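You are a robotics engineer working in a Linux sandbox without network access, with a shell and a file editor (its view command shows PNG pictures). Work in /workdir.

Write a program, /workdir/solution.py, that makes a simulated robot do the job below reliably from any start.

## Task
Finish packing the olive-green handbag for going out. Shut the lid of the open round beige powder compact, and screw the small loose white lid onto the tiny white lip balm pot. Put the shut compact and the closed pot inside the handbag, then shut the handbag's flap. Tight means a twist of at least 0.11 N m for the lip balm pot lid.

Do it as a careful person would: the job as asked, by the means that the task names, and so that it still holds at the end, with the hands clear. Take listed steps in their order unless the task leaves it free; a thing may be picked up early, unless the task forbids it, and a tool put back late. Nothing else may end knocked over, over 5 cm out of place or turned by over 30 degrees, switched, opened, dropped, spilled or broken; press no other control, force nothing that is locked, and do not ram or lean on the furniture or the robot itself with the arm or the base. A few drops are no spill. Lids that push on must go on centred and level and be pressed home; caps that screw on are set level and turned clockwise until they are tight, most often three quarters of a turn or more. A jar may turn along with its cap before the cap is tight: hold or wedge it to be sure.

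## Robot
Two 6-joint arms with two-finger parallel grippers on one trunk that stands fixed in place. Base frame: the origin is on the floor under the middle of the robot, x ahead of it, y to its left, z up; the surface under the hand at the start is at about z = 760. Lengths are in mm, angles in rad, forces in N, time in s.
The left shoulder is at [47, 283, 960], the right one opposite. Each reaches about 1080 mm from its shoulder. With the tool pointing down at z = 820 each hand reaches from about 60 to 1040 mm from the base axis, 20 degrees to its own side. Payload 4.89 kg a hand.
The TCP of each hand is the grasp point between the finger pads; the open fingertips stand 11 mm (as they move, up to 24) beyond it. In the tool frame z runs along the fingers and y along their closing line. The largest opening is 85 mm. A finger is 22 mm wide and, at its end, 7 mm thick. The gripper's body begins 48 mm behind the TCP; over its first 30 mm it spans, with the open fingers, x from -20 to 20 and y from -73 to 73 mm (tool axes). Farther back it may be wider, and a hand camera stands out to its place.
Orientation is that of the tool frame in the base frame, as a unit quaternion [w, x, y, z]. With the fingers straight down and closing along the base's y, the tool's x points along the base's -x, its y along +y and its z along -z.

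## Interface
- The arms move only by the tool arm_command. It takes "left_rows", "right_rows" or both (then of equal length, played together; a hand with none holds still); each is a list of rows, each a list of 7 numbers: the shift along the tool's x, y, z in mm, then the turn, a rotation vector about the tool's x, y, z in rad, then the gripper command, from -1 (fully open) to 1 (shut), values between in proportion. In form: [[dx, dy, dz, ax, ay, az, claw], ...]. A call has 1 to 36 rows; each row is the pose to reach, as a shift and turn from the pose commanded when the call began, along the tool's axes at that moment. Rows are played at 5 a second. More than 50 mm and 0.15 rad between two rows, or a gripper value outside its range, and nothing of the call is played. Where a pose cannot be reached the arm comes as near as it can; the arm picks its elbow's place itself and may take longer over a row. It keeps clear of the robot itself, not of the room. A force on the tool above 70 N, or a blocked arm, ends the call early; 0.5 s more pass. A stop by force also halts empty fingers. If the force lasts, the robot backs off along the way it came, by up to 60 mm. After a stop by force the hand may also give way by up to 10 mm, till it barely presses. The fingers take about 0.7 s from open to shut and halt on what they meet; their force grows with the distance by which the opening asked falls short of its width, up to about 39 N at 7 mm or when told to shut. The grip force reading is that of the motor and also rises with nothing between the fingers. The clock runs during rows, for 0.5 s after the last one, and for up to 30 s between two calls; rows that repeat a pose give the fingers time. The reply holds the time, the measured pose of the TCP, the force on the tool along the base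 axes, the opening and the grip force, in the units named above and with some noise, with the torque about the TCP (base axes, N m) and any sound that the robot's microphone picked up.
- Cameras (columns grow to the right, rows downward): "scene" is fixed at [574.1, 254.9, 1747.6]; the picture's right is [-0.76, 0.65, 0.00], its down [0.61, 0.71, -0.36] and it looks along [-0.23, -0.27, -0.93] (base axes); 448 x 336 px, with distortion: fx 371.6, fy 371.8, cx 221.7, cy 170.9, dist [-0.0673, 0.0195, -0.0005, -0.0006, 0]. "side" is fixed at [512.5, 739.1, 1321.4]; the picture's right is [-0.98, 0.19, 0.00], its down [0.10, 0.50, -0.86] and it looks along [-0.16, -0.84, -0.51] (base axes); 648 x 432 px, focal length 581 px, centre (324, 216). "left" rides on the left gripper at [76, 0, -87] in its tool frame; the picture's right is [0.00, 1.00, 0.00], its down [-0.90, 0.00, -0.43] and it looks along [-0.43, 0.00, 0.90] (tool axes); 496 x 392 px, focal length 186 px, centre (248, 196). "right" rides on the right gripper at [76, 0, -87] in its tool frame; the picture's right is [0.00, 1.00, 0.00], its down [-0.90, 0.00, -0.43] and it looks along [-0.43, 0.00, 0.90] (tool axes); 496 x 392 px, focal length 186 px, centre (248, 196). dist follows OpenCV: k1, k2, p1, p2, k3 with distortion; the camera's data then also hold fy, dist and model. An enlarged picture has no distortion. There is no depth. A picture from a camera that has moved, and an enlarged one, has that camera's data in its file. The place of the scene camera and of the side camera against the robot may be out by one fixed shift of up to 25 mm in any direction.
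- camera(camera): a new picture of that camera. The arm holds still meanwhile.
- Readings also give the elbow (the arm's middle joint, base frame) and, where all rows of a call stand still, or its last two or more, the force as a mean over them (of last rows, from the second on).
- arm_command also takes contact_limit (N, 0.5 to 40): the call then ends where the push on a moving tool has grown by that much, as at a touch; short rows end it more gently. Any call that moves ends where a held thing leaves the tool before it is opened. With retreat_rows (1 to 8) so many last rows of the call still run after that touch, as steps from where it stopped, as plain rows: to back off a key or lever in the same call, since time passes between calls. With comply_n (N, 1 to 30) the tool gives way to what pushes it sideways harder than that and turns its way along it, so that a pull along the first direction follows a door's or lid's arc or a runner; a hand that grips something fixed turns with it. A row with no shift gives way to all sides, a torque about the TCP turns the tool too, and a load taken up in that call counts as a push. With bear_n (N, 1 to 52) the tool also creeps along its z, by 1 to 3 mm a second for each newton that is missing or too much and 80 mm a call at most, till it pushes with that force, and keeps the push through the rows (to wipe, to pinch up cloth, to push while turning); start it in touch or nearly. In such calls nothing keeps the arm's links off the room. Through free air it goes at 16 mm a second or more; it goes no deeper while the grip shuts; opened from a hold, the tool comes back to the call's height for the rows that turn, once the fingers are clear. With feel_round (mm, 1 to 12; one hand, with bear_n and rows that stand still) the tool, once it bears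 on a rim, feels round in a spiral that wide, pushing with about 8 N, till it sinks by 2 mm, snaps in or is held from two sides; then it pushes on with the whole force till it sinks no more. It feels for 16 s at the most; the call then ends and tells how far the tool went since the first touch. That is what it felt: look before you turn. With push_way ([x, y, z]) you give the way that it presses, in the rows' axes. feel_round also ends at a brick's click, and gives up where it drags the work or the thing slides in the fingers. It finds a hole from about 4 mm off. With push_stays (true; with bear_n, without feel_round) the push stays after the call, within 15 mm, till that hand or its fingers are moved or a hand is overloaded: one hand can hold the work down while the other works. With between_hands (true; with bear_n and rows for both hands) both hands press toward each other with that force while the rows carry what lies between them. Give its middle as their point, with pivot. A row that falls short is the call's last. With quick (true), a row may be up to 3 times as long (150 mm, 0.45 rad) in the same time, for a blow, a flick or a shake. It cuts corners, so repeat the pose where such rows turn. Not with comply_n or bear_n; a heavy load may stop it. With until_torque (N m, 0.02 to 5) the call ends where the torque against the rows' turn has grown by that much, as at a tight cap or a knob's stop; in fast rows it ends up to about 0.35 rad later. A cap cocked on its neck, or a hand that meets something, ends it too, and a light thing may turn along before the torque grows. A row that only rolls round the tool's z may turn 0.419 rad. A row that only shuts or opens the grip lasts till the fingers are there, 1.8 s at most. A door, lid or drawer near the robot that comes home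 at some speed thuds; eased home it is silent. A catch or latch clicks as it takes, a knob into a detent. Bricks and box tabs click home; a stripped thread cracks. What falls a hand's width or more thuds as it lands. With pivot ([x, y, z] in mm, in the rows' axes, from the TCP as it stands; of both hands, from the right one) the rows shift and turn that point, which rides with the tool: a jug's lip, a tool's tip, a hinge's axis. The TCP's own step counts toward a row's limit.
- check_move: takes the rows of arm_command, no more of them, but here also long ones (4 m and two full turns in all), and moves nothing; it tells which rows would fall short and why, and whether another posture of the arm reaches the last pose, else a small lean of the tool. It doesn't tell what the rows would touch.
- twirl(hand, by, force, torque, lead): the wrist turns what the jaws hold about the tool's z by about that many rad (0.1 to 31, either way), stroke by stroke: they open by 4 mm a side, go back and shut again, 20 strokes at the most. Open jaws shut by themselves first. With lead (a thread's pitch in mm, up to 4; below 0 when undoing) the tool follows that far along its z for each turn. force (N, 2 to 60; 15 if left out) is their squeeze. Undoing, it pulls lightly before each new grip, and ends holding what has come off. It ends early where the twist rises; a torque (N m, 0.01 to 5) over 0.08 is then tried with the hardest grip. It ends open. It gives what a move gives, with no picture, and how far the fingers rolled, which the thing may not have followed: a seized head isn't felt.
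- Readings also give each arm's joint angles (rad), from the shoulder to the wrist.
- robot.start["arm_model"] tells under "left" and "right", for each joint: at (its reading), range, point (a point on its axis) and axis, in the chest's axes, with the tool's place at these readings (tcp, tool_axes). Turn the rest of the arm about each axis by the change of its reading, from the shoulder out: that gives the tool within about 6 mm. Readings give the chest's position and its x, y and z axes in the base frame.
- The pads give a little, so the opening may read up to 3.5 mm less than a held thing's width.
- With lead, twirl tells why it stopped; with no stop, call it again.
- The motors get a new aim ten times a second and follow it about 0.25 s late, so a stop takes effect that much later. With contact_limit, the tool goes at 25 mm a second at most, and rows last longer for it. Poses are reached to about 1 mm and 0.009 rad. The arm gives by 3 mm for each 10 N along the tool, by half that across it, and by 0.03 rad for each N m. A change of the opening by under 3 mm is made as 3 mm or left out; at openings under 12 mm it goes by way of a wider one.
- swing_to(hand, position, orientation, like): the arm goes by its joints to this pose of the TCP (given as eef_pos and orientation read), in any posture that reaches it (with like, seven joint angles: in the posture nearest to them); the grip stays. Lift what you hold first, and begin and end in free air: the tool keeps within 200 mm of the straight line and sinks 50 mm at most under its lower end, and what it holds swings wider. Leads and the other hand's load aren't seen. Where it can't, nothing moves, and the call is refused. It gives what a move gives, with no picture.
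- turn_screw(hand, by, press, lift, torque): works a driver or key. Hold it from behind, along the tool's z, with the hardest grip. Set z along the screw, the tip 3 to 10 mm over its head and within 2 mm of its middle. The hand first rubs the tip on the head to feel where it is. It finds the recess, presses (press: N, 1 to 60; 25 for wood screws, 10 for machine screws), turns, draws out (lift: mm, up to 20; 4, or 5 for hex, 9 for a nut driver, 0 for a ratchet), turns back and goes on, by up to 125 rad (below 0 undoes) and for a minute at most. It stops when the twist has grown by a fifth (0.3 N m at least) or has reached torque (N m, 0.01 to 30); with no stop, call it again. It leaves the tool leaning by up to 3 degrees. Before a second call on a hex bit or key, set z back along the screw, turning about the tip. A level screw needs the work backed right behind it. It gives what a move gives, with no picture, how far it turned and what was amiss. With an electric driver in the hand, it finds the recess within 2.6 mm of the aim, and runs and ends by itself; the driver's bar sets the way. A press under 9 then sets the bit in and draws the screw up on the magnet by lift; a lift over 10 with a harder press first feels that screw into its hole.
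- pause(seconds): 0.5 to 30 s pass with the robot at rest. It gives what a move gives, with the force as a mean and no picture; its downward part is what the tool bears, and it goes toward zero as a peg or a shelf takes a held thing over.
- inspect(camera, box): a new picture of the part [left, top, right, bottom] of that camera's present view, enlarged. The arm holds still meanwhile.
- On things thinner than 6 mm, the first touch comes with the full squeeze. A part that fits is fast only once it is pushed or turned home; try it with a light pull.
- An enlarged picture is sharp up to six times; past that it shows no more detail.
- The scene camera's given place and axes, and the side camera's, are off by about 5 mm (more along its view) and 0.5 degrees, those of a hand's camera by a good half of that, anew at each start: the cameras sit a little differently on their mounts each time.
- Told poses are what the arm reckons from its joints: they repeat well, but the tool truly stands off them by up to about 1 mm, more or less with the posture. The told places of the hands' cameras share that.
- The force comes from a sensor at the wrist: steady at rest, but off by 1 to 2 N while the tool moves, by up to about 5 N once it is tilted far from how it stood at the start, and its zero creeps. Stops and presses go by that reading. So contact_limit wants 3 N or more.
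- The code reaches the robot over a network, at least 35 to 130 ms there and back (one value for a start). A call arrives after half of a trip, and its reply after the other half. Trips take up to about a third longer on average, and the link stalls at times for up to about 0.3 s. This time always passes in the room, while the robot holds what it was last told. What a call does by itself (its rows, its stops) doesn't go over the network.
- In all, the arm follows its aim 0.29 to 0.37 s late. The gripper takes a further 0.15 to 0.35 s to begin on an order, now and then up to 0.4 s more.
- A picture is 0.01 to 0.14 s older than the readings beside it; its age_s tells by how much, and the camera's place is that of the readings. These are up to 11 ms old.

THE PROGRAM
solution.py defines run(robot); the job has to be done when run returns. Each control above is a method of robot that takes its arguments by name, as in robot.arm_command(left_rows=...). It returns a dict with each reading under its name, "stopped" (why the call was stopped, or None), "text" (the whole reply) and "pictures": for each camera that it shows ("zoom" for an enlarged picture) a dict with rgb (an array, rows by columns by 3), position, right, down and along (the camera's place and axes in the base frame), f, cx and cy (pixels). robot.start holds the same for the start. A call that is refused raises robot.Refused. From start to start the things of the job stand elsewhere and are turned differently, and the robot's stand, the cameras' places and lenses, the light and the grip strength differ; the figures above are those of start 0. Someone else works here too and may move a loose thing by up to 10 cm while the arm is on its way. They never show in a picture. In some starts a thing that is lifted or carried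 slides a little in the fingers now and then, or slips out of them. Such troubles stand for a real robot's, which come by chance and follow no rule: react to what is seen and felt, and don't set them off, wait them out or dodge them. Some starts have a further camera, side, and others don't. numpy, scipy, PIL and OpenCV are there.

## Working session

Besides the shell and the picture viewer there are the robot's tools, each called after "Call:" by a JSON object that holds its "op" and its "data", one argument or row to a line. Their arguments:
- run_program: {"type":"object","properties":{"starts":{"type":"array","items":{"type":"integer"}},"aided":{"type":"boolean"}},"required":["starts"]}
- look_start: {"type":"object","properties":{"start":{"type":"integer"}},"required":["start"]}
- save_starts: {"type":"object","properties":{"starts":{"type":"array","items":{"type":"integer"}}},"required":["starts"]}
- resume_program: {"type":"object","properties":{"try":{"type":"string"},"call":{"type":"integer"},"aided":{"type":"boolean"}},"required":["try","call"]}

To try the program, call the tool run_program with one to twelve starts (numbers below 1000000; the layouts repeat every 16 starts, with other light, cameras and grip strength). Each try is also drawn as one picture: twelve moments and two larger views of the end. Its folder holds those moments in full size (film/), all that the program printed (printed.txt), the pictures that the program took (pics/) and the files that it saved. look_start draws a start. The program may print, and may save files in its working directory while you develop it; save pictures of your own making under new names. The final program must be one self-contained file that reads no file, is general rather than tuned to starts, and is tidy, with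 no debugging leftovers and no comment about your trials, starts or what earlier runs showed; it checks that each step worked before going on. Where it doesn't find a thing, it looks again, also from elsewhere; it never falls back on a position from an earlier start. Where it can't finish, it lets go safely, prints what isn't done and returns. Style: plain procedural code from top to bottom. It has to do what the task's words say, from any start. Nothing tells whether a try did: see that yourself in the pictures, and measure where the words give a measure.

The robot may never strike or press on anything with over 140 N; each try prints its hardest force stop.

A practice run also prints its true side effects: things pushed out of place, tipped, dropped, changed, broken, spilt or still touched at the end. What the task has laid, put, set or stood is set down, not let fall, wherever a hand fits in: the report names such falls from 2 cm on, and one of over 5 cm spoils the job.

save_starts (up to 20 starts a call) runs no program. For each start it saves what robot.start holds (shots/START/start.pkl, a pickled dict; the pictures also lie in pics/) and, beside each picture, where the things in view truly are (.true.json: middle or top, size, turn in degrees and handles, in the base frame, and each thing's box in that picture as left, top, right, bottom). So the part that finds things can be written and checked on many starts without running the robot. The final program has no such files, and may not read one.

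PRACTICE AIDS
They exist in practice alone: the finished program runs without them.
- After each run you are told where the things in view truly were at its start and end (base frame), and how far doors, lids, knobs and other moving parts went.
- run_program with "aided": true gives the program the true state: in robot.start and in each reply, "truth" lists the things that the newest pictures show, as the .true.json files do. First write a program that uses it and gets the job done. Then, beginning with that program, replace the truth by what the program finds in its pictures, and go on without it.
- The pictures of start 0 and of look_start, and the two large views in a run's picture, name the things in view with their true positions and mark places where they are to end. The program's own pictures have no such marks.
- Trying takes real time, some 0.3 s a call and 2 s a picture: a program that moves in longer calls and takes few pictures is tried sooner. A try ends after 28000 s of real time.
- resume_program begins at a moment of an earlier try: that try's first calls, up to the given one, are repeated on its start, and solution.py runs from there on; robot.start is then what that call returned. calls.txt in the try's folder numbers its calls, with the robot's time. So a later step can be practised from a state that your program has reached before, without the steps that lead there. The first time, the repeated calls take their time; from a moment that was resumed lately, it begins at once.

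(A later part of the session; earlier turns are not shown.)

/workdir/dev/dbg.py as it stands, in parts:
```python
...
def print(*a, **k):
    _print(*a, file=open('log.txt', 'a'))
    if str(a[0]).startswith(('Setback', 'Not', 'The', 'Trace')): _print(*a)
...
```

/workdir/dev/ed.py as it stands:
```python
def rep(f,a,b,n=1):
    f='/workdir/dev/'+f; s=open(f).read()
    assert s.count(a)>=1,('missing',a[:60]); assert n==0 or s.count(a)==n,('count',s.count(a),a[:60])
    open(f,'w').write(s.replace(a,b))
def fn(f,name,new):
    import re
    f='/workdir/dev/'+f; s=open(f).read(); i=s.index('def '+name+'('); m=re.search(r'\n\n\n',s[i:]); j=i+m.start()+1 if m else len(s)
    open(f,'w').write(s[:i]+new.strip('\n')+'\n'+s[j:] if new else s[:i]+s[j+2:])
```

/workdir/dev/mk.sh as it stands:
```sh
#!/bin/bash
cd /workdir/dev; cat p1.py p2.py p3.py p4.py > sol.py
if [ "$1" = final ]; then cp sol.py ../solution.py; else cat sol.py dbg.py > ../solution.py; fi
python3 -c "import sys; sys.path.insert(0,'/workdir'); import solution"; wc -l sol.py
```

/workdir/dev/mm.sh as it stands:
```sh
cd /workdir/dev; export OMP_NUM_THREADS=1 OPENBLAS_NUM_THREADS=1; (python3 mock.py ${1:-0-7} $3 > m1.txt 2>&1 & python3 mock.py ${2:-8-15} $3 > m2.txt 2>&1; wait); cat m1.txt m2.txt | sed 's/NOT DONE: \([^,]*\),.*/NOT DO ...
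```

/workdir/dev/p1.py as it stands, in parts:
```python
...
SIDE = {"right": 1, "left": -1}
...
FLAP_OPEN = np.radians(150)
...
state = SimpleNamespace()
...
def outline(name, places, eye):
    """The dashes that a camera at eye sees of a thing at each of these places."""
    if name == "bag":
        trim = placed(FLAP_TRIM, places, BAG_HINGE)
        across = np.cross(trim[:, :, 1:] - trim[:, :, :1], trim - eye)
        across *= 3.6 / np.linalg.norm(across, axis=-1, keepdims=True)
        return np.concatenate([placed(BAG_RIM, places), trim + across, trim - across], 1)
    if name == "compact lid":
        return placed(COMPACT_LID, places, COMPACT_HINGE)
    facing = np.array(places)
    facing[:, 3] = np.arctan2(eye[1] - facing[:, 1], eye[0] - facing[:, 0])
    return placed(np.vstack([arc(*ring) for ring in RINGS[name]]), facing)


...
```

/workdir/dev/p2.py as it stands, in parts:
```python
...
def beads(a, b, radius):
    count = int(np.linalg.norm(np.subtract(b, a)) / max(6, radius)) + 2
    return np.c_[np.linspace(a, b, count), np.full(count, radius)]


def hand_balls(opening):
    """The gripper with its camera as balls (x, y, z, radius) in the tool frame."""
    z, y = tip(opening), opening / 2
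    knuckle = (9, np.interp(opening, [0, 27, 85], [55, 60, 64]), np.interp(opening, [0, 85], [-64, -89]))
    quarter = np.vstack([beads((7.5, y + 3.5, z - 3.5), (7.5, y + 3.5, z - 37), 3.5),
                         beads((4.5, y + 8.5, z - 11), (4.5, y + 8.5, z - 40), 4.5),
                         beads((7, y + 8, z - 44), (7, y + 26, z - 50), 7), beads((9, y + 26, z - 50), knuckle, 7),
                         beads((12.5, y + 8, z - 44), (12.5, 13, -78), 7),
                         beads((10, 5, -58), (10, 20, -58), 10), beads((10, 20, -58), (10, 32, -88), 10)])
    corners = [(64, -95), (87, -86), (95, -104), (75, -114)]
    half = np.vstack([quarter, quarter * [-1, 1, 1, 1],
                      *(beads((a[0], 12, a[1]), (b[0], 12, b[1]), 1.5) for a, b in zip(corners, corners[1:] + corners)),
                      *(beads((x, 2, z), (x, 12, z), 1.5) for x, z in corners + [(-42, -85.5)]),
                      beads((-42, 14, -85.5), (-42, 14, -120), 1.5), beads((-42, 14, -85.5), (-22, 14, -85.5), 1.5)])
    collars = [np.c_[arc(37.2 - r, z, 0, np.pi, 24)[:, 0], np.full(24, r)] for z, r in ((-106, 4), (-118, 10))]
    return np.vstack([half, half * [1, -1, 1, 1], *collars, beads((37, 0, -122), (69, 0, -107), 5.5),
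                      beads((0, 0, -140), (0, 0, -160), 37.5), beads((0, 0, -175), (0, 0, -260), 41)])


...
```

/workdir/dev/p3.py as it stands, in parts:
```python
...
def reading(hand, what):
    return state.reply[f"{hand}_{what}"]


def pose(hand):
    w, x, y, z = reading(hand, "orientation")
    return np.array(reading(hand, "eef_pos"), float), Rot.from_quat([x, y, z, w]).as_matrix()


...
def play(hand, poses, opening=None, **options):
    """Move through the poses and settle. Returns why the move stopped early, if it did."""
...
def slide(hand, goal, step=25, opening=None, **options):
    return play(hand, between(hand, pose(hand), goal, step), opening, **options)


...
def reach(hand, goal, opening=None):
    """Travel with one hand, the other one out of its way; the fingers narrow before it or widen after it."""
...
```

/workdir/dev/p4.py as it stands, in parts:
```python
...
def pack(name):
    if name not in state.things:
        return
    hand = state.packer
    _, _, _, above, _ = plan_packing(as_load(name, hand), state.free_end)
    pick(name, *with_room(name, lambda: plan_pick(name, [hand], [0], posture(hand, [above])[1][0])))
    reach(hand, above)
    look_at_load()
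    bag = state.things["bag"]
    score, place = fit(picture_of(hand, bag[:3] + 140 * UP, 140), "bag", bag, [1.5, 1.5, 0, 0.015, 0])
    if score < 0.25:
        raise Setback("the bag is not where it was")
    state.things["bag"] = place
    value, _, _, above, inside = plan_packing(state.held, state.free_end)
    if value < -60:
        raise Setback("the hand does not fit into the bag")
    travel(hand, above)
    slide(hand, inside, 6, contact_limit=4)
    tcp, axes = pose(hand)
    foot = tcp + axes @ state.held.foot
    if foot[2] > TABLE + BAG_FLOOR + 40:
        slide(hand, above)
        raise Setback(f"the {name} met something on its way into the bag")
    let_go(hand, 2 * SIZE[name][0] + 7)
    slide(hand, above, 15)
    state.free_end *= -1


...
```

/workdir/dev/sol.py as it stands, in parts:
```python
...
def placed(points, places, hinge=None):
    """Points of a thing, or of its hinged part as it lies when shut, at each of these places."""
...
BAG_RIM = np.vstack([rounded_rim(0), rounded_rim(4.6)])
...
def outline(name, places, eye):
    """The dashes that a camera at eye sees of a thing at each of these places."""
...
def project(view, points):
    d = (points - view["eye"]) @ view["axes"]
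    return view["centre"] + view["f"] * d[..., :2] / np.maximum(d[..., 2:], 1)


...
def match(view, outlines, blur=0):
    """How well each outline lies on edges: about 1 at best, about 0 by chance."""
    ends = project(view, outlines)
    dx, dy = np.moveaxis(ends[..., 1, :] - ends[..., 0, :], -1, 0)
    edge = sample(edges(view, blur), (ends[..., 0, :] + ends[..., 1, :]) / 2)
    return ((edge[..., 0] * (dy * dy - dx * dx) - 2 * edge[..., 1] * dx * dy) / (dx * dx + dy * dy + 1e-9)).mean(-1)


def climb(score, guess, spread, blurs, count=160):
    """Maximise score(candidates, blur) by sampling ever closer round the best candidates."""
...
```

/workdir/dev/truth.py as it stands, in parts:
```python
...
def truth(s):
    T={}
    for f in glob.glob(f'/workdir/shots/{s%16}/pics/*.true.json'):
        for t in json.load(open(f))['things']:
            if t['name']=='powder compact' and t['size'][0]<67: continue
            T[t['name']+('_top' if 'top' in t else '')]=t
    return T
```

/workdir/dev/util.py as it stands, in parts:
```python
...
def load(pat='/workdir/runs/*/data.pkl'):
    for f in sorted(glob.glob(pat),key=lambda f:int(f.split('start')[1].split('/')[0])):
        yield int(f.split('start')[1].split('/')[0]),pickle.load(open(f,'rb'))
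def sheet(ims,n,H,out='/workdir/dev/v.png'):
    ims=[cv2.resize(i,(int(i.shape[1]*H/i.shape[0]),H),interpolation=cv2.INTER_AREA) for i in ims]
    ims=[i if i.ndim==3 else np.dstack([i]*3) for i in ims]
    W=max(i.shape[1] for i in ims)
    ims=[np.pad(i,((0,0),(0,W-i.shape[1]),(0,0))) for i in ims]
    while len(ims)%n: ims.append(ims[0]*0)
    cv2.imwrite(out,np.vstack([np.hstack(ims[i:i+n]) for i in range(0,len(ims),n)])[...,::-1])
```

```bash
cd /workdir; sed -n '/===== screw_lid_on/,$p' runs/016_start0/log.txt | cut -c1-230
```

```text
===== screw_lid_on {'bag': '[571.9 171.5 760.  198.3 150. ]', 'pot': '[ 311.9 -125.1  760.     0.     0. ]', 'lid': '[359.6   8.8 760.    0.    0. ]', 'shut compact': '[ 407.7 -173.9  760.     0.     0. ]'}
   hand_to_turn (pot) -> (left) 0.0s
   plan_pick (lid (left) (0) -2.80) -> (left R(yaw121 tilt0)) 0.0s
#28 t34 l 3  ([ 396.7 -162.   870.7] R(yaw20 tilt0)) F [0.7, -1.0, -0.4] Mz 0.0 o 42.4  
#29 t38 l 17  ([359.5   8.5 855.9] R(yaw121 tilt0)) F [0.6, -1.5, -1.1] Mz 0.01 o 42.4  
     rec lid ((0.84 [360.2   9.8 760.    0.    0. ]))
   look_closely (left lid [359.6   8.8 760.    0.    0. ]) -> [360.2   9.8 760.    0.    0. ] 0.1s
#31 t42 l 6 {'contact_limit': 8} ([360.7  10.  786.9] R(yaw121 tilt0)) F [-0.1, 0.2, -0.5] Mz 0.02 o 42.4  
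#32 t44 l 1  ([360.6  10.1 785.8] R(yaw121 tilt0)) F [0.0, -0.4, -0.8] Mz 0.02 o 42.4  
#33 t46 l 3  ([360.5  10.1 785.8] R(yaw121 tilt0)) F [0.1, -0.9, -0.2] Mz 0.01 o 26.8  
#34 t48 l 5  ([359.6   9.4 856.7] R(yaw121 tilt0)) F [0.0, 0.1, -0.2] Mz 0.0 o 26.8  
#35 t51 l 7  ([ 312.4 -125.3  864.9] R(yaw111 tilt0)) F [0.4, -0.6, -0.1] Mz 0.01 o 26.8  
     rec pot ((0.56 [ 312.2 -124.2  760.     0.     0. ]))
   look_closely (left pot [ 311.9 -125.1  760.     0.     0. ]) -> [ 312.2 -124.2  760.     0.     0. ] 0.2s
     fit lid [ 312.2 -125.6  839.1    0.     0. ] (0.50 [ 312.1 -124.3  838.6    0.     0. ])
     fit lid [ 312.2 -125.6  839.1    0.     0. ] (0.49 [ 312.1 -124.3  838.6    0.     0. ])
#38 t52 l 2  ([ 312.5 -125.8  817.9] R(yaw111 tilt0)) F [-0.8, -0.5, -0.2] Mz 0.02 o 26.8  
#39 t54 l 1  ([ 312.5 -124.3  810.6] R(yaw111 tilt0)) F [-0.3, -0.3, -0.1] Mz 0.02 o 26.8  
#40 t56 l 8 {'bear_n': 10} ([ 313.  -125.4  803.4] R(yaw111 tilt0)) F [-1.1, 1.2, 9.9] Mz 0.02 o 26.8  
#41 t64 l 34 {'bear_n': 10, 'until_torque': 0.25} ([ 313.5 -124.9  800.5] R(yaw162 tilt0)) F [-0.2, -0.5, 9.0] Mz 0.02 o 26.8  
#42 t67 l 3  ([ 313.5 -124.9  800.7] R(yaw162 tilt0)) F [-0.5, -0.8, -0.8] Mz 0.02 o 42.0  
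#43 t68 l 3  ([ 313.  -123.9  850.9] R(yaw162 tilt0)) F [0.2, -1.2, -0.2] Mz 0.0 o 42.0  
     rec closed pot ((0.62 [ 313.2 -124.8  760.     0.     0. ]))
   look_closely (left closed pot [ 312.2 -124.2  760.     0.     0. ]) -> [ 313.2 -124.8  760.     0.     0. ] 0.1s
===== tighten_lid {'bag': '[571.9 171.5 760.  198.3 150. ]', 'shut compact': '[ 407.7 -173.9  760.     0.     0. ]', 'closed pot': '[ 313.2 -124.8  760.     0.     0. ]'}
   hand_to_turn (closed pot) -> (left) 0.0s
#45 t71 l 3  ([ 313.  -124.   850.8] R(yaw162 tilt0)) F [0.2, -1.2, -0.3] Mz 0.0 o 9.6  
#46 t76 l 19  ([ 313.5 -124.2  854.8] R(yaw-80 tilt0)) F [-0.5, -0.5, -0.3] Mz 0.01 o 9.6  
     rec closed pot ((0.71 [ 313.1 -124.6  760.     0.     0. ]))
   look_closely (left closed pot [ 313.2 -124.8  760.     0.     0. ]) -> [ 313.1 -124.6  760.     0.     0. ] 0.1s
#48 t78 l 2  ([ 313.1 -125.2  819.8] R(yaw-80 tilt0)) F [-0.5, -0.9, 0.3] Mz 0.01 o 9.6  
#49 t79 l 1  ([ 312.8 -123.8  812.4] R(yaw-80 tilt0)) F [0.1, -0.3, -0.2] Mz 0.01 o 9.6  
#50 t81 l 4 {'bear_n': 10} ([ 313.3 -124.6  809.8] R(yaw-80 tilt0)) F [-1.2, 1.5, 11.3] Mz 0.01 o 9.6  
#51 t94 l 33 {'bear_n': 44, 'until_torque': 0.25} ([ 315.3 -128.2  808.8] R(yaw-125 tilt1)) F [-0.1, -0.3, 44.1] Mz 0.02 o 8.8  
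#52 t96 l 33 {'bear_n': 48, 'until_torque': 0.16} ([ 315.6 -128.6  810. ] R(yaw-127 tilt1)) F [-0.4, -0.4, 2.2] Mz 0.01 o 8.0 stopped in row 10 (left hand): the torque grew by the amount asked; the commanded pose is now the measur
#53 t98 l 3  ([ 315.6 -128.5  863.4] R(yaw-127 tilt1)) F [-0.5, -0.7, -1.3] Mz 0.01 o 8.4  
     rec closed pot ((0.62 [ 315.9 -129.2  760.     0.     0. ]))
   look_closely (left closed pot [ 313.1 -124.6  760.     0.     0. ]) -> [ 315.9 -129.2  760.     0.     0. ] 0.1s
===== pack_compact {'bag': '[571.9 171.5 760.  198.3 150. ]', 'shut compact': '[ 407.7 -173.9  760.     0.     0. ]', 'closed pot': '[ 315.9 -129.2  760.     0.     0. ]'}
   plan_packing (load[ 0.  0. 23.] -1) -> (-11.97 left -1 ([611.  183.1 953. ] R(yaw-71 tilt1)) ([599.4 183.1 798.8] R(yaw-71 tilt1))) 0.8s
   plan_pick (shut compact (left) (0) 1.07) -> (left R(yaw-82 tilt0)) 0.2s
#55 t102 l 9  ([ 408.1 -173.7  852.9] R(yaw-82 tilt0)) F [0.2, -0.5, -0.6] Mz 0.01 o 8.4  
#56 t105 l 3  ([ 408.2 -173.7  853. ] R(yaw-82 tilt0)) F [0.0, -0.7, -0.7] Mz 0.01 o 84.8  
     rec shut compact ((0.51 [ 407.1 -174.5  760.     0.     0. ]))
   look_closely (left shut compact [ 407.7 -173.9  760.     0.     0. ]) -> [ 407.1 -174.5  760.     0.     0. ] 0.1s
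#58 t109 l 6 {'contact_limit': 8} ([ 406.7 -174.   783.2] R(yaw-82 tilt0)) F [-0.2, -0.4, 0.1] Mz 0.01 o 84.8  
#59 t110 l 1  ([ 407.5 -174.5  783.1] R(yaw-82 tilt0)) F [-0.2, -0.7, 0.1] Mz 0.01 o 84.8  
#60 t112 l 3  ([ 407.5 -174.6  783.3] R(yaw-82 tilt0)) F [-0.7, -0.6, 2.4] Mz 0.01 o 68.0  
#61 t114 l 5  ([ 406.7 -175.   852.3] R(yaw-82 tilt0)) F [-0.6, -0.5, -1.6] Mz 0.01 o 68.0  
#62 t119 l 17  ([612.5 181.6 953.5] R(yaw-72 tilt1)) F [-0.7, -0.1, -1.3] Mz 0.0 o 67.2  
     fit shut compact [612.7 181.5 930.2   0.    0. ] (0.49 [612.3 183.4 928.6   0.    0. ])
     fit shut compact [612.7 181.5 930.2   0.    0. ] (0.49 [612.2 183.4 928.6   0.    0. ])
     fit bag [571.9 171.5 760.  198.3 150. ] (0.24 [572.3 171.4 760.  198.6 150. ])
Setback: the bag is not where it was
#65 t125 l 21  ([ 451.5 -291.9  846. ] R(yaw-82 tilt0)) F [0.3, -0.9, -1.1] Mz 0.0 o 67.2  
#66 t126 l 2  ([ 450.3 -292.   801.3] R(yaw-82 tilt0)) F [-0.4, 0.0, -1.2] Mz 0.02 o 67.2  
#67 t129 l 10 {'contact_limit': 4} ([ 450.9 -292.5  786.4] R(yaw-83 tilt0)) F [-0.1, -0.7, 0.4] Mz 0.01 o 67.2 stopped in row 10 (left hand): the force on the tool changed by as much as was asked; the commanded pose now lies on th
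#68 t131 l 3  ([ 450.9 -292.4  786.4] R(yaw-83 tilt0)) F [0.1, -0.8, 0.0] Mz 0.01 o 85.2  
#69 t133 l 3  ([ 450.6 -292.3  856.8] R(yaw-83 tilt0)) F [-0.1, -0.6, -0.4] Mz -0.01 o 85.2  
     rec shut compact ((0.48 [ 450.3 -291.9  760.     0.     0. ]))
   look_closely (left shut compact [ 450. -290.  760.    0.    0.]) -> [ 450.3 -291.9  760.     0.     0. ] 0.1s
#71 t137 l 15  ([ 568.8  105.7 1200.1] R(yaw-60 tilt0)) F [-0.3, -0.5, -0.9] Mz 0.0 o 85.2  
   fit_bag (view [0. 0.]) -> (0.58 [573.  171.8 760.  198.2 150. ]) 0.3s
     fit bag [573.  171.8 760.  198.2 150. ] (0.70 [572.4 171.8 760.  198.3 150. ])
   find_bag (left) -> True 0.4s
#74 t143 l 19  ([ 337.4  619.  1230.3] R(yaw58 tilt0)) F [-0.2, -0.5, -0.4] Mz 0.02 o 85.2  
#75 t147 r 14  ([ 509.9 -169.7 1200.5] R(yaw0 tilt0)) F [0.3, -0.3, 0.6] Mz 0.0 o 85.2  
     rec closed pot ((0.78 [ 314.9 -130.5  760.     0.     0. ]))
   look_closely (right closed pot [ 314.8 -130.6  760.     0.     0. ] 6) -> [ 314.9 -130.5  760.     0.     0. ] 0.1s
     rec shut compact ((0.78 [ 449.8 -293.3  760.     0.     0. ]))
   look_closely (right shut compact [ 449.9 -294.1  760.     0.     0. ] 6) -> [ 449.8 -293.3  760.     0.     0. ] 0.1s
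   plan_packing (load[ 0.  0. 23.] -1) -> (-11.46 left -1 ([613.6 181.8 953. ] R(yaw-71 tilt1)) ([599.4 184.6 798. ] R(yaw-71 tilt1))) 0.9s
   plan_pick (shut compact (left) (0) 1.07) -> (left R(yaw-109 tilt0)) 0.0s
#84 t153 r 14  ([ 341.7 -620.7 1229.8] R(yaw-58 tilt0)) F [-0.3, 0.6, -0.1] Mz -0.01 o 85.2  
#85 t160 l 30  ([ 450.4 -293.3  853.7] R(yaw-109 tilt0)) F [0.1, -0.7, 0.1] Mz 0.0 o 85.2  
     rec shut compact ((0.52 [ 450.7 -290.9  760.     0.     0. ]))
   look_closely (left shut compact [ 449.8 -293.3  760.     0.     0. ]) -> [ 450.7 -290.9  760.     0.     0. ] 0.1s
#87 t164 l 6 {'contact_limit': 8} ([ 450.9 -290.9  783.4] R(yaw-109 tilt0)) F [-0.3, -0.6, -0.6] Mz 0.01 o 85.2  
#88 t165 l 1  ([ 450.2 -291.4  782.4] R(yaw-109 tilt0)) F [-0.4, 0.0, -0.2] Mz 0.01 o 85.2  
#89 t168 l 3  ([ 450.2 -291.4  782.9] R(yaw-109 tilt0)) F [-0.8, -0.1, 0.1] Mz 0.02 o 68.0  
#90 t170 l 5  ([ 450.8 -290.3  852.9] R(yaw-109 tilt0)) F [-0.4, -0.3, -1.7] Mz 0.01 o 68.0  
#91 t175 l 21  ([611.1 182.6 952.5] R(yaw-71 tilt1)) F [-1.0, 0.1, -1.3] Mz 0.0 o 68.0  
     fit shut compact [611.8 183.5 929.6   0.    0. ] (0.51 [611.1 183.7 931.3   0.    0. ])
     fit shut compact [611.8 183.5 929.6   0.    0. ] (0.51 [611.1 183.7 931.3   0.    0. ])
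     fit bag [572.4 171.8 760.  198.3 150. ] (0.23 [572.5 171.5 760.  198.5 150. ])
Setback: the bag is not where it was
#94 t182 l 21  ([ 449.4 -291.3  841.3] R(yaw-109 tilt0)) F [-0.1, -0.4, -1.1] Mz 0.01 o 67.6  
#95 t183 l 2  ([ 449.9 -290.5  796.9] R(yaw-109 tilt0)) F [0.2, -1.1, -0.4] Mz 0.02 o 67.6  
#96 t186 l 10 {'contact_limit': 4} ([ 450.5 -291.6  783.2] R(yaw-109 tilt0)) F [-0.1, -0.6, 0.1] Mz 0.03 o 67.6 stopped in row 10 (left hand): the force on the tool changed by as much as was asked; the commanded pose now lies on t
#97 t188 l 3  ([ 449.5 -291.1  783.2] R(yaw-109 tilt0)) F [-0.6, -0.9, -0.2] Mz 0.02 o 85.2  
#98 t190 l 3  ([ 450.3 -291.5  853. ] R(yaw-109 tilt0)) F [-0.4, -0.6, -0.3] Mz 0.0 o 85.2  
     rec shut compact ((0.56 [ 450.  -291.9  760.     0.     0. ]))
   look_closely (left shut compact [ 450. -290.  760.    0.    0.]) -> [ 450.  -291.9  760.     0.     0. ] 0.1s
#100 t194 l 15  ([ 534.2   94.6 1201.3] R(yaw-90 tilt0)) F [-0.9, -0.6, 0.1] Mz 0.0 o 85.2  
   fit_bag (view [0. 0.]) -> (0.60 [573.2 171.8 760.  198.1 150. ]) 0.3s
     fit bag [573.2 171.8 760.  198.1 150. ] (0.71 [572.8 171.7 760.  198.3 150. ])
   find_bag (left) -> True 0.4s
#103 t200 l 23  ([ 338.5  619.5 1229.6] R(yaw58 tilt0)) F [0.0, -1.3, -0.1] Mz 0.01 o 85.2  
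#104 t204 r 14  ([ 510.1 -169.9 1200.2] R(yaw0 tilt0)) F [-1.0, 0.3, 0.1] Mz 0.0 o 85.2  
     rec closed pot ((0.78 [ 314.7 -130.3  760.     0.     0. ]))
   look_closely (right closed pot [ 314.6 -130.3  760.     0.     0. ] 6) -> [ 314.7 -130.3  760.     0.     0. ] 0.1s
     rec shut compact ((0.73 [ 449.4 -292.6  760.     0.     0. ]))
   look_closely (right shut compact [ 449.6 -294.6  760.     0.     0. ] 6) -> [ 449.4 -292.6  760.     0.     0. ] 0.1s
   plan_packing (load[ 0.  0. 23.] -1) -> (-11.42 left -1 ([608.2 180.  953. ] R(yaw-71 tilt1)) ([603.7 186.  797.8] R(yaw-71 tilt1))) 0.9s
   plan_pick (shut compact (left) (0) 1.06) -> (left R(yaw-109 tilt0)) 0.0s
#113 t210 r 14  ([ 338.5 -619.4 1229.4] R(yaw-58 tilt0)) F [-0.6, 0.1, -0.3] Mz -0.01 o 85.2  
#114 t217 l 30  ([ 450.8 -292.8  854. ] R(yaw-109 tilt0)) F [0.0, -0.7, -0.2] Mz 0.02 o 85.2  
     rec shut compact ((0.55 [ 450.2 -291.8  760.     0.     0. ]))
   look_closely (left shut compact [ 449.4 -292.6  760.     0.     0. ]) -> [ 450.2 -291.8  760.     0.     0. ] 0.1s
#116 t221 l 6 {'contact_limit': 8} ([ 450.  -292.1  783.5] R(yaw-109 tilt0)) F [-0.5, -0.4, -0.7] Mz 0.02 o 85.2  
#117 t223 l 1  ([ 450.4 -292.1  782.4] R(yaw-109 tilt0)) F [-0.2, -1.3, -0.1] Mz 0.02 o 85.2  
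#118 t225 l 3  ([ 450.4 -292.1  782.7] R(yaw-109 tilt0)) F [-0.2, -1.2, -0.4] Mz 0.03 o 67.6  
#119 t227 l 5  ([ 450.4 -291.7  852.7] R(yaw-108 tilt0)) F [-0.9, -0.8, -0.8] Mz 0.0 o 67.6  
#120 t233 l 21  ([609.9 178.6 955.3] R(yaw-72 tilt1)) F [-0.4, -0.2, -1.5] Mz 0.01 o 67.6  
     fit shut compact [610.2 179.  932.6   0.    0. ] (0.60 [609.8 180.3 934.3   0.    0. ])
     fit shut compact [610.2 179.  932.6   0.    0. ] (0.60 [609.8 180.3 934.3   0.    0. ])
     fit bag [572.8 171.7 760.  198.3 150. ] (0.27 [572.8 171.4 760.  198.2 150. ])
   plan_packing (load[ 1.5 -0.1 21. ] -1) -> (-15.27 left -1 ([609.3 181.6 951. ] R(yaw-72 tilt2)) ([602.2 181.7 800.2] R(yaw-72 tilt2))) 0.7s
#123 t235 l 3  ([609.3 181.9 950.4] R(yaw-72 tilt2)) F [-0.3, -1.0, -0.5] Mz 0.02 o 67.6  
#124 t242 l 26 {'contact_limit': 4} ([603.3 181.4 820.8] R(yaw-72 tilt2)) F [-0.6, -0.9, -1.3] Mz 0.02 o 67.6 stopped in row 24 (left hand): the force on the tool changed by as much as was asked; the commanded pose now lies on the
#125 t244 l 3  ([603.3 181.4 821. ] R(yaw-72 tilt2)) F [-0.7, -1.0, -0.6] Mz 0.02 o 75.2  
#126 t247 l 9  ([609.4 181.7 950.8] R(yaw-72 tilt2)) F [-0.5, -0.6, -0.4] Mz 0.01 o 75.2  
===== pack_pot {'bag': '[572.8 171.4 760.  198.2 150. ]', 'closed pot': '[ 314.7 -130.3  760.     0.     0. ]'}
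   plan_packing (load[ 0.  0. 34.] 1) -> (-1.33 left 1 ([570.6 194.7 964. ] R(yaw-69 tilt0)) ([532.1 162.9 800. ] R(yaw-69 tilt0))) 0.7s
   plan_pick (closed pot (left) (0) 1.04) -> (left R(yaw-121 tilt0)) 0.0s
#127 t250 l 3  ([609.4 181.7 950.8] R(yaw-72 tilt2)) F [-0.4, -0.6, -0.3] Mz 0.0 o 42.4  
#128 t254 l 16  ([ 313.2 -129.2  865.3] R(yaw-121 tilt0)) F [-0.1, -1.2, -0.1] Mz 0.01 o 42.4  
     rec closed pot ((0.57 [ 315.9 -129.1  760.     0.     0. ]))
   look_closely (left closed pot [ 314.7 -130.3  760.     0.     0. ]) -> [ 315.9 -129.1  760.     0.     0. ] 0.1s
#130 t258 l 6 {'contact_limit': 8} ([ 316.5 -129.3  793.4] R(yaw-121 tilt0)) F [0.1, -0.6, 0.0] Mz 0.03 o 42.4  
#131 t259 l 1  ([ 315.9 -129.1  793.8] R(yaw-121 tilt0)) F [-0.8, -1.0, 0.0] Mz 0.02 o 42.4  
#132 t262 l 3  ([ 315.9 -129.2  793.8] R(yaw-121 tilt0)) F [-0.9, -1.1, 0.0] Mz 0.01 o 26.8  
#133 t264 l 5  ([ 315.7 -129.   864.4] R(yaw-121 tilt0)) F [0.0, -1.3, -1.4] Mz 0.0 o 26.8  
#134 t268 l 16  ([570.6 195.2 962.5] R(yaw-69 tilt0)) F [0.0, -1.0, -0.9] Mz 0.01 o 26.8  
     fit closed pot [570.7 195.1 928.7   0.    0. ] (0.53 [570.4 195.6 929.8   0.    0. ])
     fit closed pot [570.7 195.1 928.7   0.    0. ] (0.53 [570.4 195.6 929.8   0.    0. ])
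     fit bag [572.8 171.4 760.  198.2 150. ] (0.27 [573.1 171.  760.  198.  150. ])
   plan_packing (load[ 0.6  0.  32.7] 1) -> (-1.44 left 1 ([563.9 162.7 962.7] R(yaw-72 tilt0)) ([542.4 165.2 798.7] R(yaw-72 tilt0))) 0.6s
#137 t271 l 3  ([563.9 162.8 963.3] R(yaw-72 tilt0)) F [-0.6, -0.2, -0.8] Mz 0.01 o 26.8  
#138 t278 l 28 {'contact_limit': 4} ([545.9 164.5 822.6] R(yaw-72 tilt0)) F [-0.3, 0.1, -0.4] Mz 0.01 o 26.8 stopped in row 26 (left hand): the force on the tool changed by as much as was asked; the commanded pose now lies on the 
#139 t280 l 3  ([545.9 164.4 822.8] R(yaw-72 tilt0)) F [-0.2, -0.4, -0.7] Mz 0.0 o 33.6  
#140 t283 l 10  ([563.5 162.9 962.9] R(yaw-72 tilt0)) F [-0.2, -1.4, -0.3] Mz 0.0 o 33.6  
===== shut_flap {'bag': '[573.1 171.  760.  198.  150. ]'}
#141 t285 l 3  ([563.6 162.9 962.9] R(yaw-72 tilt0)) F [-0.4, -1.2, -0.2] Mz 0.0 o 0.0  
#142 t289 l 12  ([ 623.8   14.  1035.5] R(yaw-70 tilt0)) F [-0.1, -0.8, 0.0] Mz 0.01 o 0.0  
#143 t295 l 26  ([ 583.5  140.1 1010.4] R(yaw-70 tilt0)) F [-0.2, -1.0, -0.5] Mz 0.02 o 0.0  click
#144 t297 l 5  ([ 582.8  140.3 1130.8] R(yaw-70 tilt0)) F [-0.4, -0.8, -0.8] Mz 0.0 o 0.0  
#145 t302 l 21  ([ 339.1  619.5 1229.7] R(yaw58 tilt0)) F [-0.2, -0.9, -0.2] Mz 0.01 o 0.0  
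The handbag is packed and shut.
```

```bash
cd /workdir/dev; tail -30 ../runs/016_start0/calls.txt | cut -c1-200; cat ../runs/016_start0/printed.txt; cat truth.py; python3 -c "
from truth import truth
import json
for k,v in truth(0).items(): print(k,v)
"
```

```text
116 221.4 s arm_command
117 222.7 s arm_command
118 224.8 s arm_command
119 226.8 s arm_command
120 232.6 s arm_command
121 232.6 s inspect
122 232.8 s inspect
123 235.4 s arm_command
124 241.6 s arm_command
125 243.7 s arm_command
126 246.6 s arm_command
127 249.6 s arm_command
128 254.0 s arm_command
129 254.1 s inspect
130 258.1 s arm_command
131 259.4 s arm_command
132 261.7 s arm_command
133 263.8 s arm_command
134 268.2 s arm_command
135 268.3 s inspect
136 268.4 s inspect
137 270.9 s arm_command
138 277.6 s arm_command
139 279.6 s arm_command
140 282.7 s arm_command
141 285.1 s arm_command
142 288.8 s arm_command
143 295.1 s arm_command
144 297.1 s arm_command
145 302.5 s arm_command
Setback: the bag is not where it was
Setback: the bag is not where it was
The handbag is packed and shut.
import json,glob
def truth(s):
    T={}
    for f in glob.glob(f'/workdir/shots/{s%16}/pics/*.true.json'):
        for t in json.load(open(f))['things']:
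            if t['name']=='powder compact' and t['size'][0]<67: continue
            T[t['name']+('_top' if 'top' in t else '')]=t
    return T
beige compact lid {'name': 'beige compact lid', 'centre': [436.0, -206.0, 804.0], 'handles': [[439.0, -209.0, 838.0]], 'moves': 'turns', 'axis': [0.74, 0.67, 0.0], 'pivot': [429.0, -199.0, 772.0], 'now': 100.1, 'shut_open': [0.0, 120.0], 'box': [45, 99, 84, 124]}
lip balm pot {'name': 'lip balm pot', 'centre': [312.0, -124.0, 771.0], 'size': [27.0, 27.0, 22.0], 'yaw': 81.0, 'tilt': 0, 'foot_top_z': [760.0, 782.0], 'box': [82, 45, 100, 61]}
olive handbag_top {'name': 'olive handbag', 'top': [573.0, 171.0, 766.0], 'size': [203.0, 79.0], 'yaw': -162.0}
powder compact {'name': 'powder compact', 'centre': [407.0, -174.0, 766.0], 'size': [68.0, 68.0, 12.0], 'yaw': -138.0, 'tilt': 0, 'foot_top_z': [760.0, 772.0], 'box': [71, 83, 101, 113]}
olive handbag flap {'name': 'olive handbag flap', 'centre': [605.0, 74.0, 951.0], 'handles': [[605.0, 73.0, 1024.0]], 'moves': 'turns', 'axis': [0.95, 0.31, 0.0], 'pivot': [588.0, 125.0, 903.0], 'now': 150.0, 'shut_open': [0.0, 150.0], 'box': [117, 134, 217, 261]}
olive handbag {'name': 'olive handbag', 'centre': [573.0, 171.0, 830.0], 'size': [235.0, 95.0, 140.0], 'yaw': -162.0, 'tilt': 0, 'foot_top_z': [760.0, 900.0], 'box': [179, 118, 250, 221]}
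```

```bash
cd /workdir/dev; cat p1.py p2.py p3.py p4.py > sol.py; cat sol.py > ../solution.py; cat >> ../solution.py <<'E'

def run(robot):
    np.set_printoptions(precision=2, suppress=True)
    state.robot, state.reply, state.held, state.packer = robot, robot.start, None, None
    state.claw, state.mount, state.table_tint = dict.fromkeys(SIDE, -1.0), {}, {}
    bag = np.array([573, 171, 760, np.radians(198.2), FLAP_OPEN]); state.things = {"bag": bag}
    B = Rot.from_euler("z", bag[3]).as_matrix(); h = "left"
    def at(x, y, z, lean=0, yaw=0):
        return bag[:3] + B @ [x, y, z], B @ Rot.from_rotvec([lean, 0, yaw]).as_matrix() @ [[0, -1, 0], [-1, 0, 0], [0, 0, -1]]
    reach(h, at(0, 0, 200), 27)
    for x, y, lean, yaw in [(0, 0, 0, 0), (0, -10, 0, 0), (0, -18, 0, 0), (0, 8, 0, 0), (0, 16, 0, 0), (0, 0, 0.1, 0), (0, 0, -0.1, 0), (0, -12, -0.1, 0), (0, 12, 0.2, 0)]:
        slide(h, at(x, y, 90, lean, yaw))
        m0 = np.array(robot.pause(seconds=1)[h + "_moment"])
        s = slide(h, at(x, y, 35, lean, yaw), 3, contact_limit=4)
        p = (pose(h)[0] - bag[:3]) @ B
        if s:
            play(h, [pose(h)] * 8, bear_n=14)
        print(x, y, lean, bool(s), p, (pose(h)[0] - bag[:3]) @ B, 'F', np.array(reading(h, "contact_force")) @ B, 'M', (np.array(reading(h, "moment")) - m0) @ B)
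        slide(h, at(x, y, 90, lean, yaw))
    slide(h, at(0, 0, 200))
E
```

```text
(no output)
```

Call:
{"op": "run_program", "data": {
  "starts": [0]
}}

```text
start 0: the program ran to its end; ended at 104 s after 49 calls; force stops 0; side effects: none; picture: runs/017_start0/film.png
truly, at the start (base frame, mm): beige compact lid middle [436.0, -206.0, 804.0], turned to 100.1 degrees (shut 0.0, open 120.0); lip balm pot middle [312.0, -124.0, 771.0], turned 81.0 degrees; olive handbag top [573.0, 171.0, 766.0], turned -162.0 degrees; powder compact middle [407.0, -174.0, 766.0], turned -138.0 degrees; olive handbag flap middle [605.0, 74.0, 951.0], turned to 150.0 degrees (shut 0.0, open 150.0); olive handbag middle [573.0, 171.0, 830.0], turned -162.0 degrees
truly, at the end (base frame, mm): beige compact lid middle [436.0, -206.0, 804.0], turned to 100.1 degrees (shut 0.0, open 120.0); lip balm pot middle [312.0, -124.0, 771.0], turned 81.0 degrees; olive handbag top [573.0, 171.0, 766.0], turned -162.0 degrees; powder compact middle [407.0, -174.0, 766.0], turned -138.0 degrees; olive handbag flap middle [605.0, 74.0, 951.0], turned to 150.0 degrees (shut 0.0, open 150.0); olive handbag middle [573.0, 171.0, 830.0], turned -162.0 degrees; highlighter box middle [640.0, -30.0, 764.0], turned -48.0 degrees; hand cream pot lid middle [795.0, 50.0, 796.0], turned -90.0 degrees; index card middle [615.0, 390.0, 760.0], turned -180.0 degrees; hand cream pot middle [795.0, 50.0, 779.0], turned -90.0 degrees; binder clip lever middle [724.0, -31.0, 768.0], turned to -0.0 degrees (shut 0.0, open 41.0); lip balm pot lid middle [360.0, 10.0, 765.0], turned 90.0 degrees; ink pad middle [855.0, 260.0, 768.0], turned -90.0 degrees; index card middle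 [750.0, 390.0, 760.0], turned -180.0 degrees; nail polish bottle cap middle [875.0, 16.0, 797.0], turned -90.0 degrees; nude eyeshadow palette lid middle [660.0, -140.0, 771.0], turned to -0.0 degrees (shut 0.0, open 120.0)
truly, parts that move: beige compact lid turns from 0 (shut) to 120 (open) degrees: 100.1 at the start, 100.1 to 100.1 on the way, 100.1 at the end; olive handbag flap turns from 0 (shut) to 150 (open) degrees: 150 at the start, 150 to 150 on the way, 150 at the end; binder clip lever turns from 0 (shut) to 41 (open) degrees: -0 at the start, -0 to -0 on the way, -0 at the end; nude eyeshadow palette lid turns from 0 (shut) to 120 (open) degrees: -0 at the start, -0 to -0 on the way, -0 at the end; kitchen scale tare button slides from 0 (shut) to 2 (open) mm: -0 at the start, -0 to -0 on the way, -0 at the end
0 0 0 True [-0.79  0.15 64.  ] [-0.92  0.09 61.  ] F [ 0.57  0.76 13.3 ] M [ 0.59 -0.01 -0.02]
0 -10 0 True [-0.53 -9.62 56.1 ] [-0.7  -7.88 55.2 ] F [ 1.13  1.52 12.9 ] M [ 0.64 -0.11  0.02]
0 -18 0 True [ -0.4  -17.87  38.6 ] [ -0.84 -17.93  38.4 ] F [ 1.15 -2.27 14.4 ] M [-0.14  0.    0.03]
0 8 0 True [-0.44  8.25 69.3 ] [-1.78  9.64 65.4 ] F [ 1.04  0.29 13.3 ] M [ 0.78  0.04 -0.04]
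0 16 0 True [-0.63 15.68 73.9 ] [-1.56 17.04 66.3 ] F [ 0.56  1.08 10.4 ] M [0.54 0.1  0.01]
0 0 0.1 True [-0.35  0.22 51.7 ] [-0.45  2.15 50.8 ] F [ 1.58  0.32 14.2 ] M [ 0.52 -0.1  -0.04]
0 0 -0.1 True [ 0.03 -0.22 74.7 ] [-0.7   0.44 70.8 ] F [ 1.23  0.23 12.6 ] M [ 0.72  0.01 -0.07]
0 -12 -0.1 True [ -0.42 -12.18  66.8 ] [ -0.62 -11.8   60.1 ] F [ 2.34  1.02 13.4 ] M [ 0.82  0.02 -0.04]
0 12 0.2 True [-0.15 12.36 52.6 ] [-0.38 14.86 48.  ] F [ 3.45 -0.71 15.1 ] M [ 0.44  0.05 -0.02]
```

```bash
cd /workdir/dev; cat util.py; cat > t.py <<'E'
import pickle
from util import *
import sol as S
np.set_printoptions(precision=2, suppress=True)
V=pickle.load(open('/workdir/runs/016_start0/views.pkl','rb'))
ims=[]
for v in V:
    if v['radius']==140:
        bag=v['things']['bag']
        for lim in (-17,0,18,60):
            rim=S.BAG_RIM[S.BAG_RIM[:,0,1]<lim]
            sc,p=S.climb(lambda pl,b:S.match(v,S.placed(rim,pl),b),bag,[1.5,1.5,0,.015,0],(2,1,0))
            f=[S.climb(lambda pl,b:S.match(v,S.placed(rim,pl),b),bag+np.r_[np.random.randn(2)*30,0,0,0],[1.5,1.5,0,.015,0],(2,1,0))[0] for _ in range(8)]
            print(v['call'],lim,round(sc,2),p[:2],np.degrees(p[3]),np.sort(f))
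        im=v['rgb'].copy()
        for a,b in S.project(v,S.outline('bag',[bag],v['eye'])[0]): cv2.circle(im,((a+b)/2).astype(int).tolist(),2,(255,0,0),-1)
        ims.append(im)
sheet(ims[2:],2,500)
E
python3 t.py
```

```text
import pickle,glob,cv2,numpy as np
def load(pat='/workdir/runs/*/data.pkl'):
    for f in sorted(glob.glob(pat),key=lambda f:int(f.split('start')[1].split('/')[0])):
        yield int(f.split('start')[1].split('/')[0]),pickle.load(open(f,'rb'))
def sheet(ims,n,H,out='/workdir/dev/v.png'):
    ims=[cv2.resize(i,(int(i.shape[1]*H/i.shape[0]),H),interpolation=cv2.INTER_AREA) for i in ims]
    ims=[i if i.ndim==3 else np.dstack([i]*3) for i in ims]
    W=max(i.shape[1] for i in ims)
    ims=[np.pad(i,((0,0),(0,W-i.shape[1]),(0,0))) for i in ims]
    while len(ims)%n: ims.append(ims[0]*0)
    cv2.imwrite(out,np.vstack([np.hstack(ims[i:i+n]) for i in range(0,len(ims),n)])[...,::-1])
64 -17 0.58 [572.53 171.41] 198.6864617003762 [0.01 0.02 0.05 0.08 0.13 0.24 0.58 0.58]
64 0 0.54 [572.46 171.46] 198.74538260397065 [0.07 0.11 0.14 0.14 0.2  0.22 0.24 0.34]
64 18 0.49 [572.32 171.39] 198.78495836666576 [-0.    0.04  0.07  0.15  0.16  0.2   0.29  0.49]
64 60 0.33 [572.21 171.39] 198.6040227674081 [0.03 0.08 0.08 0.08 0.09 0.11 0.18 0.18]
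93 -17 0.54 [572.51 171.42] 198.44793649425475 [0.07 0.13 0.18 0.21 0.22 0.26 0.3  0.54]
93 0 0.51 [572.5  171.43] 198.44619017461233 [0.02 0.07 0.12 0.16 0.18 0.2  0.51 0.51]
93 18 0.46 [572.48 171.4 ] 198.45473580165694 [0.06 0.09 0.1  0.12 0.18 0.19 0.46 0.46]
93 60 0.32 [572.9 171.6] 198.1722982379208 [0.04 0.05 0.08 0.1  0.13 0.21 0.25 0.32]
122 -17 0.61 [572.71 171.27] 198.3077917738032 [0.01 0.04 0.05 0.09 0.16 0.18 0.2  0.61]
122 0 0.59 [572.73 171.27] 198.29943619572836 [0.01 0.09 0.14 0.21 0.22 0.24 0.25 0.59]
122 18 0.54 [572.74 171.27] 198.2992382114292 [0.04 0.08 0.11 0.12 0.14 0.15 0.18 0.36]
122 60 0.4 [572.93 171.45] 198.2280450780745 [0.03 0.05 0.05 0.07 0.13 0.16 0.19 0.3 ]
136 -17 0.56 [572.98 170.71] 198.15157428695179 [0.05 0.06 0.07 0.15 0.19 0.23 0.24 0.38]
136 0 0.53 [572.96 170.7 ] 198.15051367930914 [0.12 0.14 0.16 0.17 0.18 0.18 0.26 0.53]
136 18 0.47 [572.95 170.69] 198.1601608655922 [0.06 0.09 0.12 0.15 0.18 0.19 0.21 0.47]
136 60 0.4 [573.23 171.02] 198.0344896425891 [0.06 0.07 0.11 0.11 0.14 0.18 0.31 0.31]
```

View /workdir/dev/v.png

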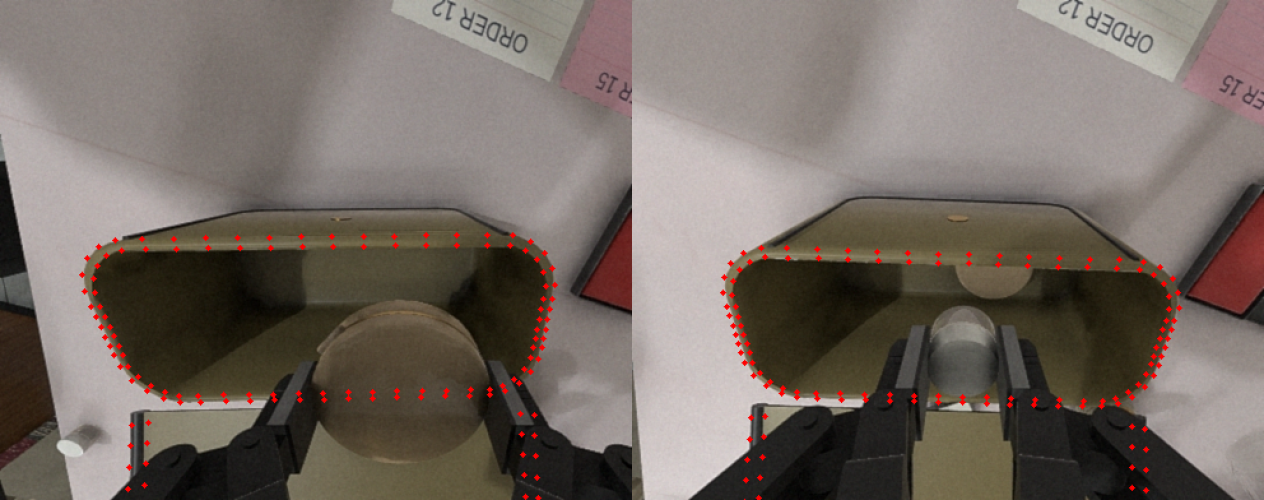

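```bash
cd /workdir/dev; cat > t.py <<'E'
from ed import *
rep('p2.py','corners + [(-42, -85.5)]','corners + [(-53.5, -85.5)]')
rep('p2.py','beads((-42, 14, -85.5), (-42, 14, -120), 1.5), beads((-42, 14, -85.5), (-22, 14, -85.5), 1.5)','beads((-53.5, 14, -85.5), (-53.5, 14, -120), 1.5), beads((-53.5, 14, -85.5), (-22, 14, -85.5), 1.5)')
rep('p1.py','''    if name == "compact lid":
''','''    if name == "bag front":
        return placed(BAG_RIM[BAG_RIM[:, 0, 1] < 18], places)
    if name == "compact lid":
''')
rep('p4.py','''"bag", bag, [1.5, 1.5, 0, 0.015, 0])
    if score < 0.25:''','''"bag front", bag, [1.5, 1.5, 0, 0.015, 0])
    if score < 0.3:''')
E
python3 t.py; ./mk.sh; sh mm.sh
```

```text
1012 sol.py
0 left t159 cpu9 lid:l0>(312,-124,14) shut compact:l0>(538,163,21) closed pot:l0>(604,193,8)
1 left t194 cpu12 lid:l30>(350,-310,-3) lid:l0>(350,-224,14) shut compact:l0>(514,88,23) closed pot:l0>(468,141,7)
2 left t214 cpu12 open compact:l10>(390,-130,-3) lid:l10>(330,-30,-3) lid:l0>(457,-308,14) shut compact:l0>(575,136,22) closed pot:l0>(537,198,10)
3 left t197 cpu13 lid:l0>(366,-104,14) shut compact:l30>(670,-90,-3) shut compact:l0>(443,203,23) closed pot:l0>(419,142,7)
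4 right t170 cpu10 lid:r0>(428,-88,14) shut compact:r0>(552,70,21) closed pot:r0>(602,107,6)
5 left t159 cpu11 lid:l0>(324,-108,14) shut compact:l0>(621,226,23) closed pot:l0>(546,211,7)
6 right t176 cpu11 lid:r0>(528,-270,14) shut compact:r0>(559,125,23) closed pot:r0>(575,189,11)
7 right t176 cpu11 lid:r0>(295,-69,14) shut compact:r0>(341,312,22) closed pot:r0>(412,337,6)
8 left t212 cpu12 lid:r0>(644,-204,14) shut compact:l20>(470,-210,-3) shut compact:l0>(440,86,22) closed pot:l20>(590,-230,-3) closed pot:l0>(418,152,8)
9 right t174 cpu11 lid:r0>(378,-286,14) shut compact:r0>(619,68,22) closed pot:r0>(566,115,9)
10 right t168 cpu10 lid:r0>(423,-124,14) shut compact:r0>(434,65,22) closed pot:r0>(377,20,8)
11 right t199 cpu11 open compact:r10>(410,-90,-3) lid:r0>(313,-242,14) shut compact:r0>(520,131,23) closed pot:r0>(534,190,11)
12 left t160 cpu11 lid:l0>(362,85,14) shut compact:l0>(639,216,27) closed pot:l0>(644,148,16)
13 left t171 cpu11 lid:l0>(455,-76,14) shut compact:l0>(704,173,22) closed pot:l0>(624,181,7)
14 left t214 cpu16 open compact:r40>(370,-210,-3) UNREACH lid:l20>(330,-110,-3) lid:l0>(489,-256,14) shut compact:l0>(598,116,22) closed pot:l0>(539,133,7)
15 left t247 cpu19 open compact:l30>(590,-190,-3) pot:l50>(370,-290,-3) lid:r30>(630,-90,-3) lid:l0>(370,-290,14) shut compact:l0>(325,64,22) closed pot:l0>(401,75,6)
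```

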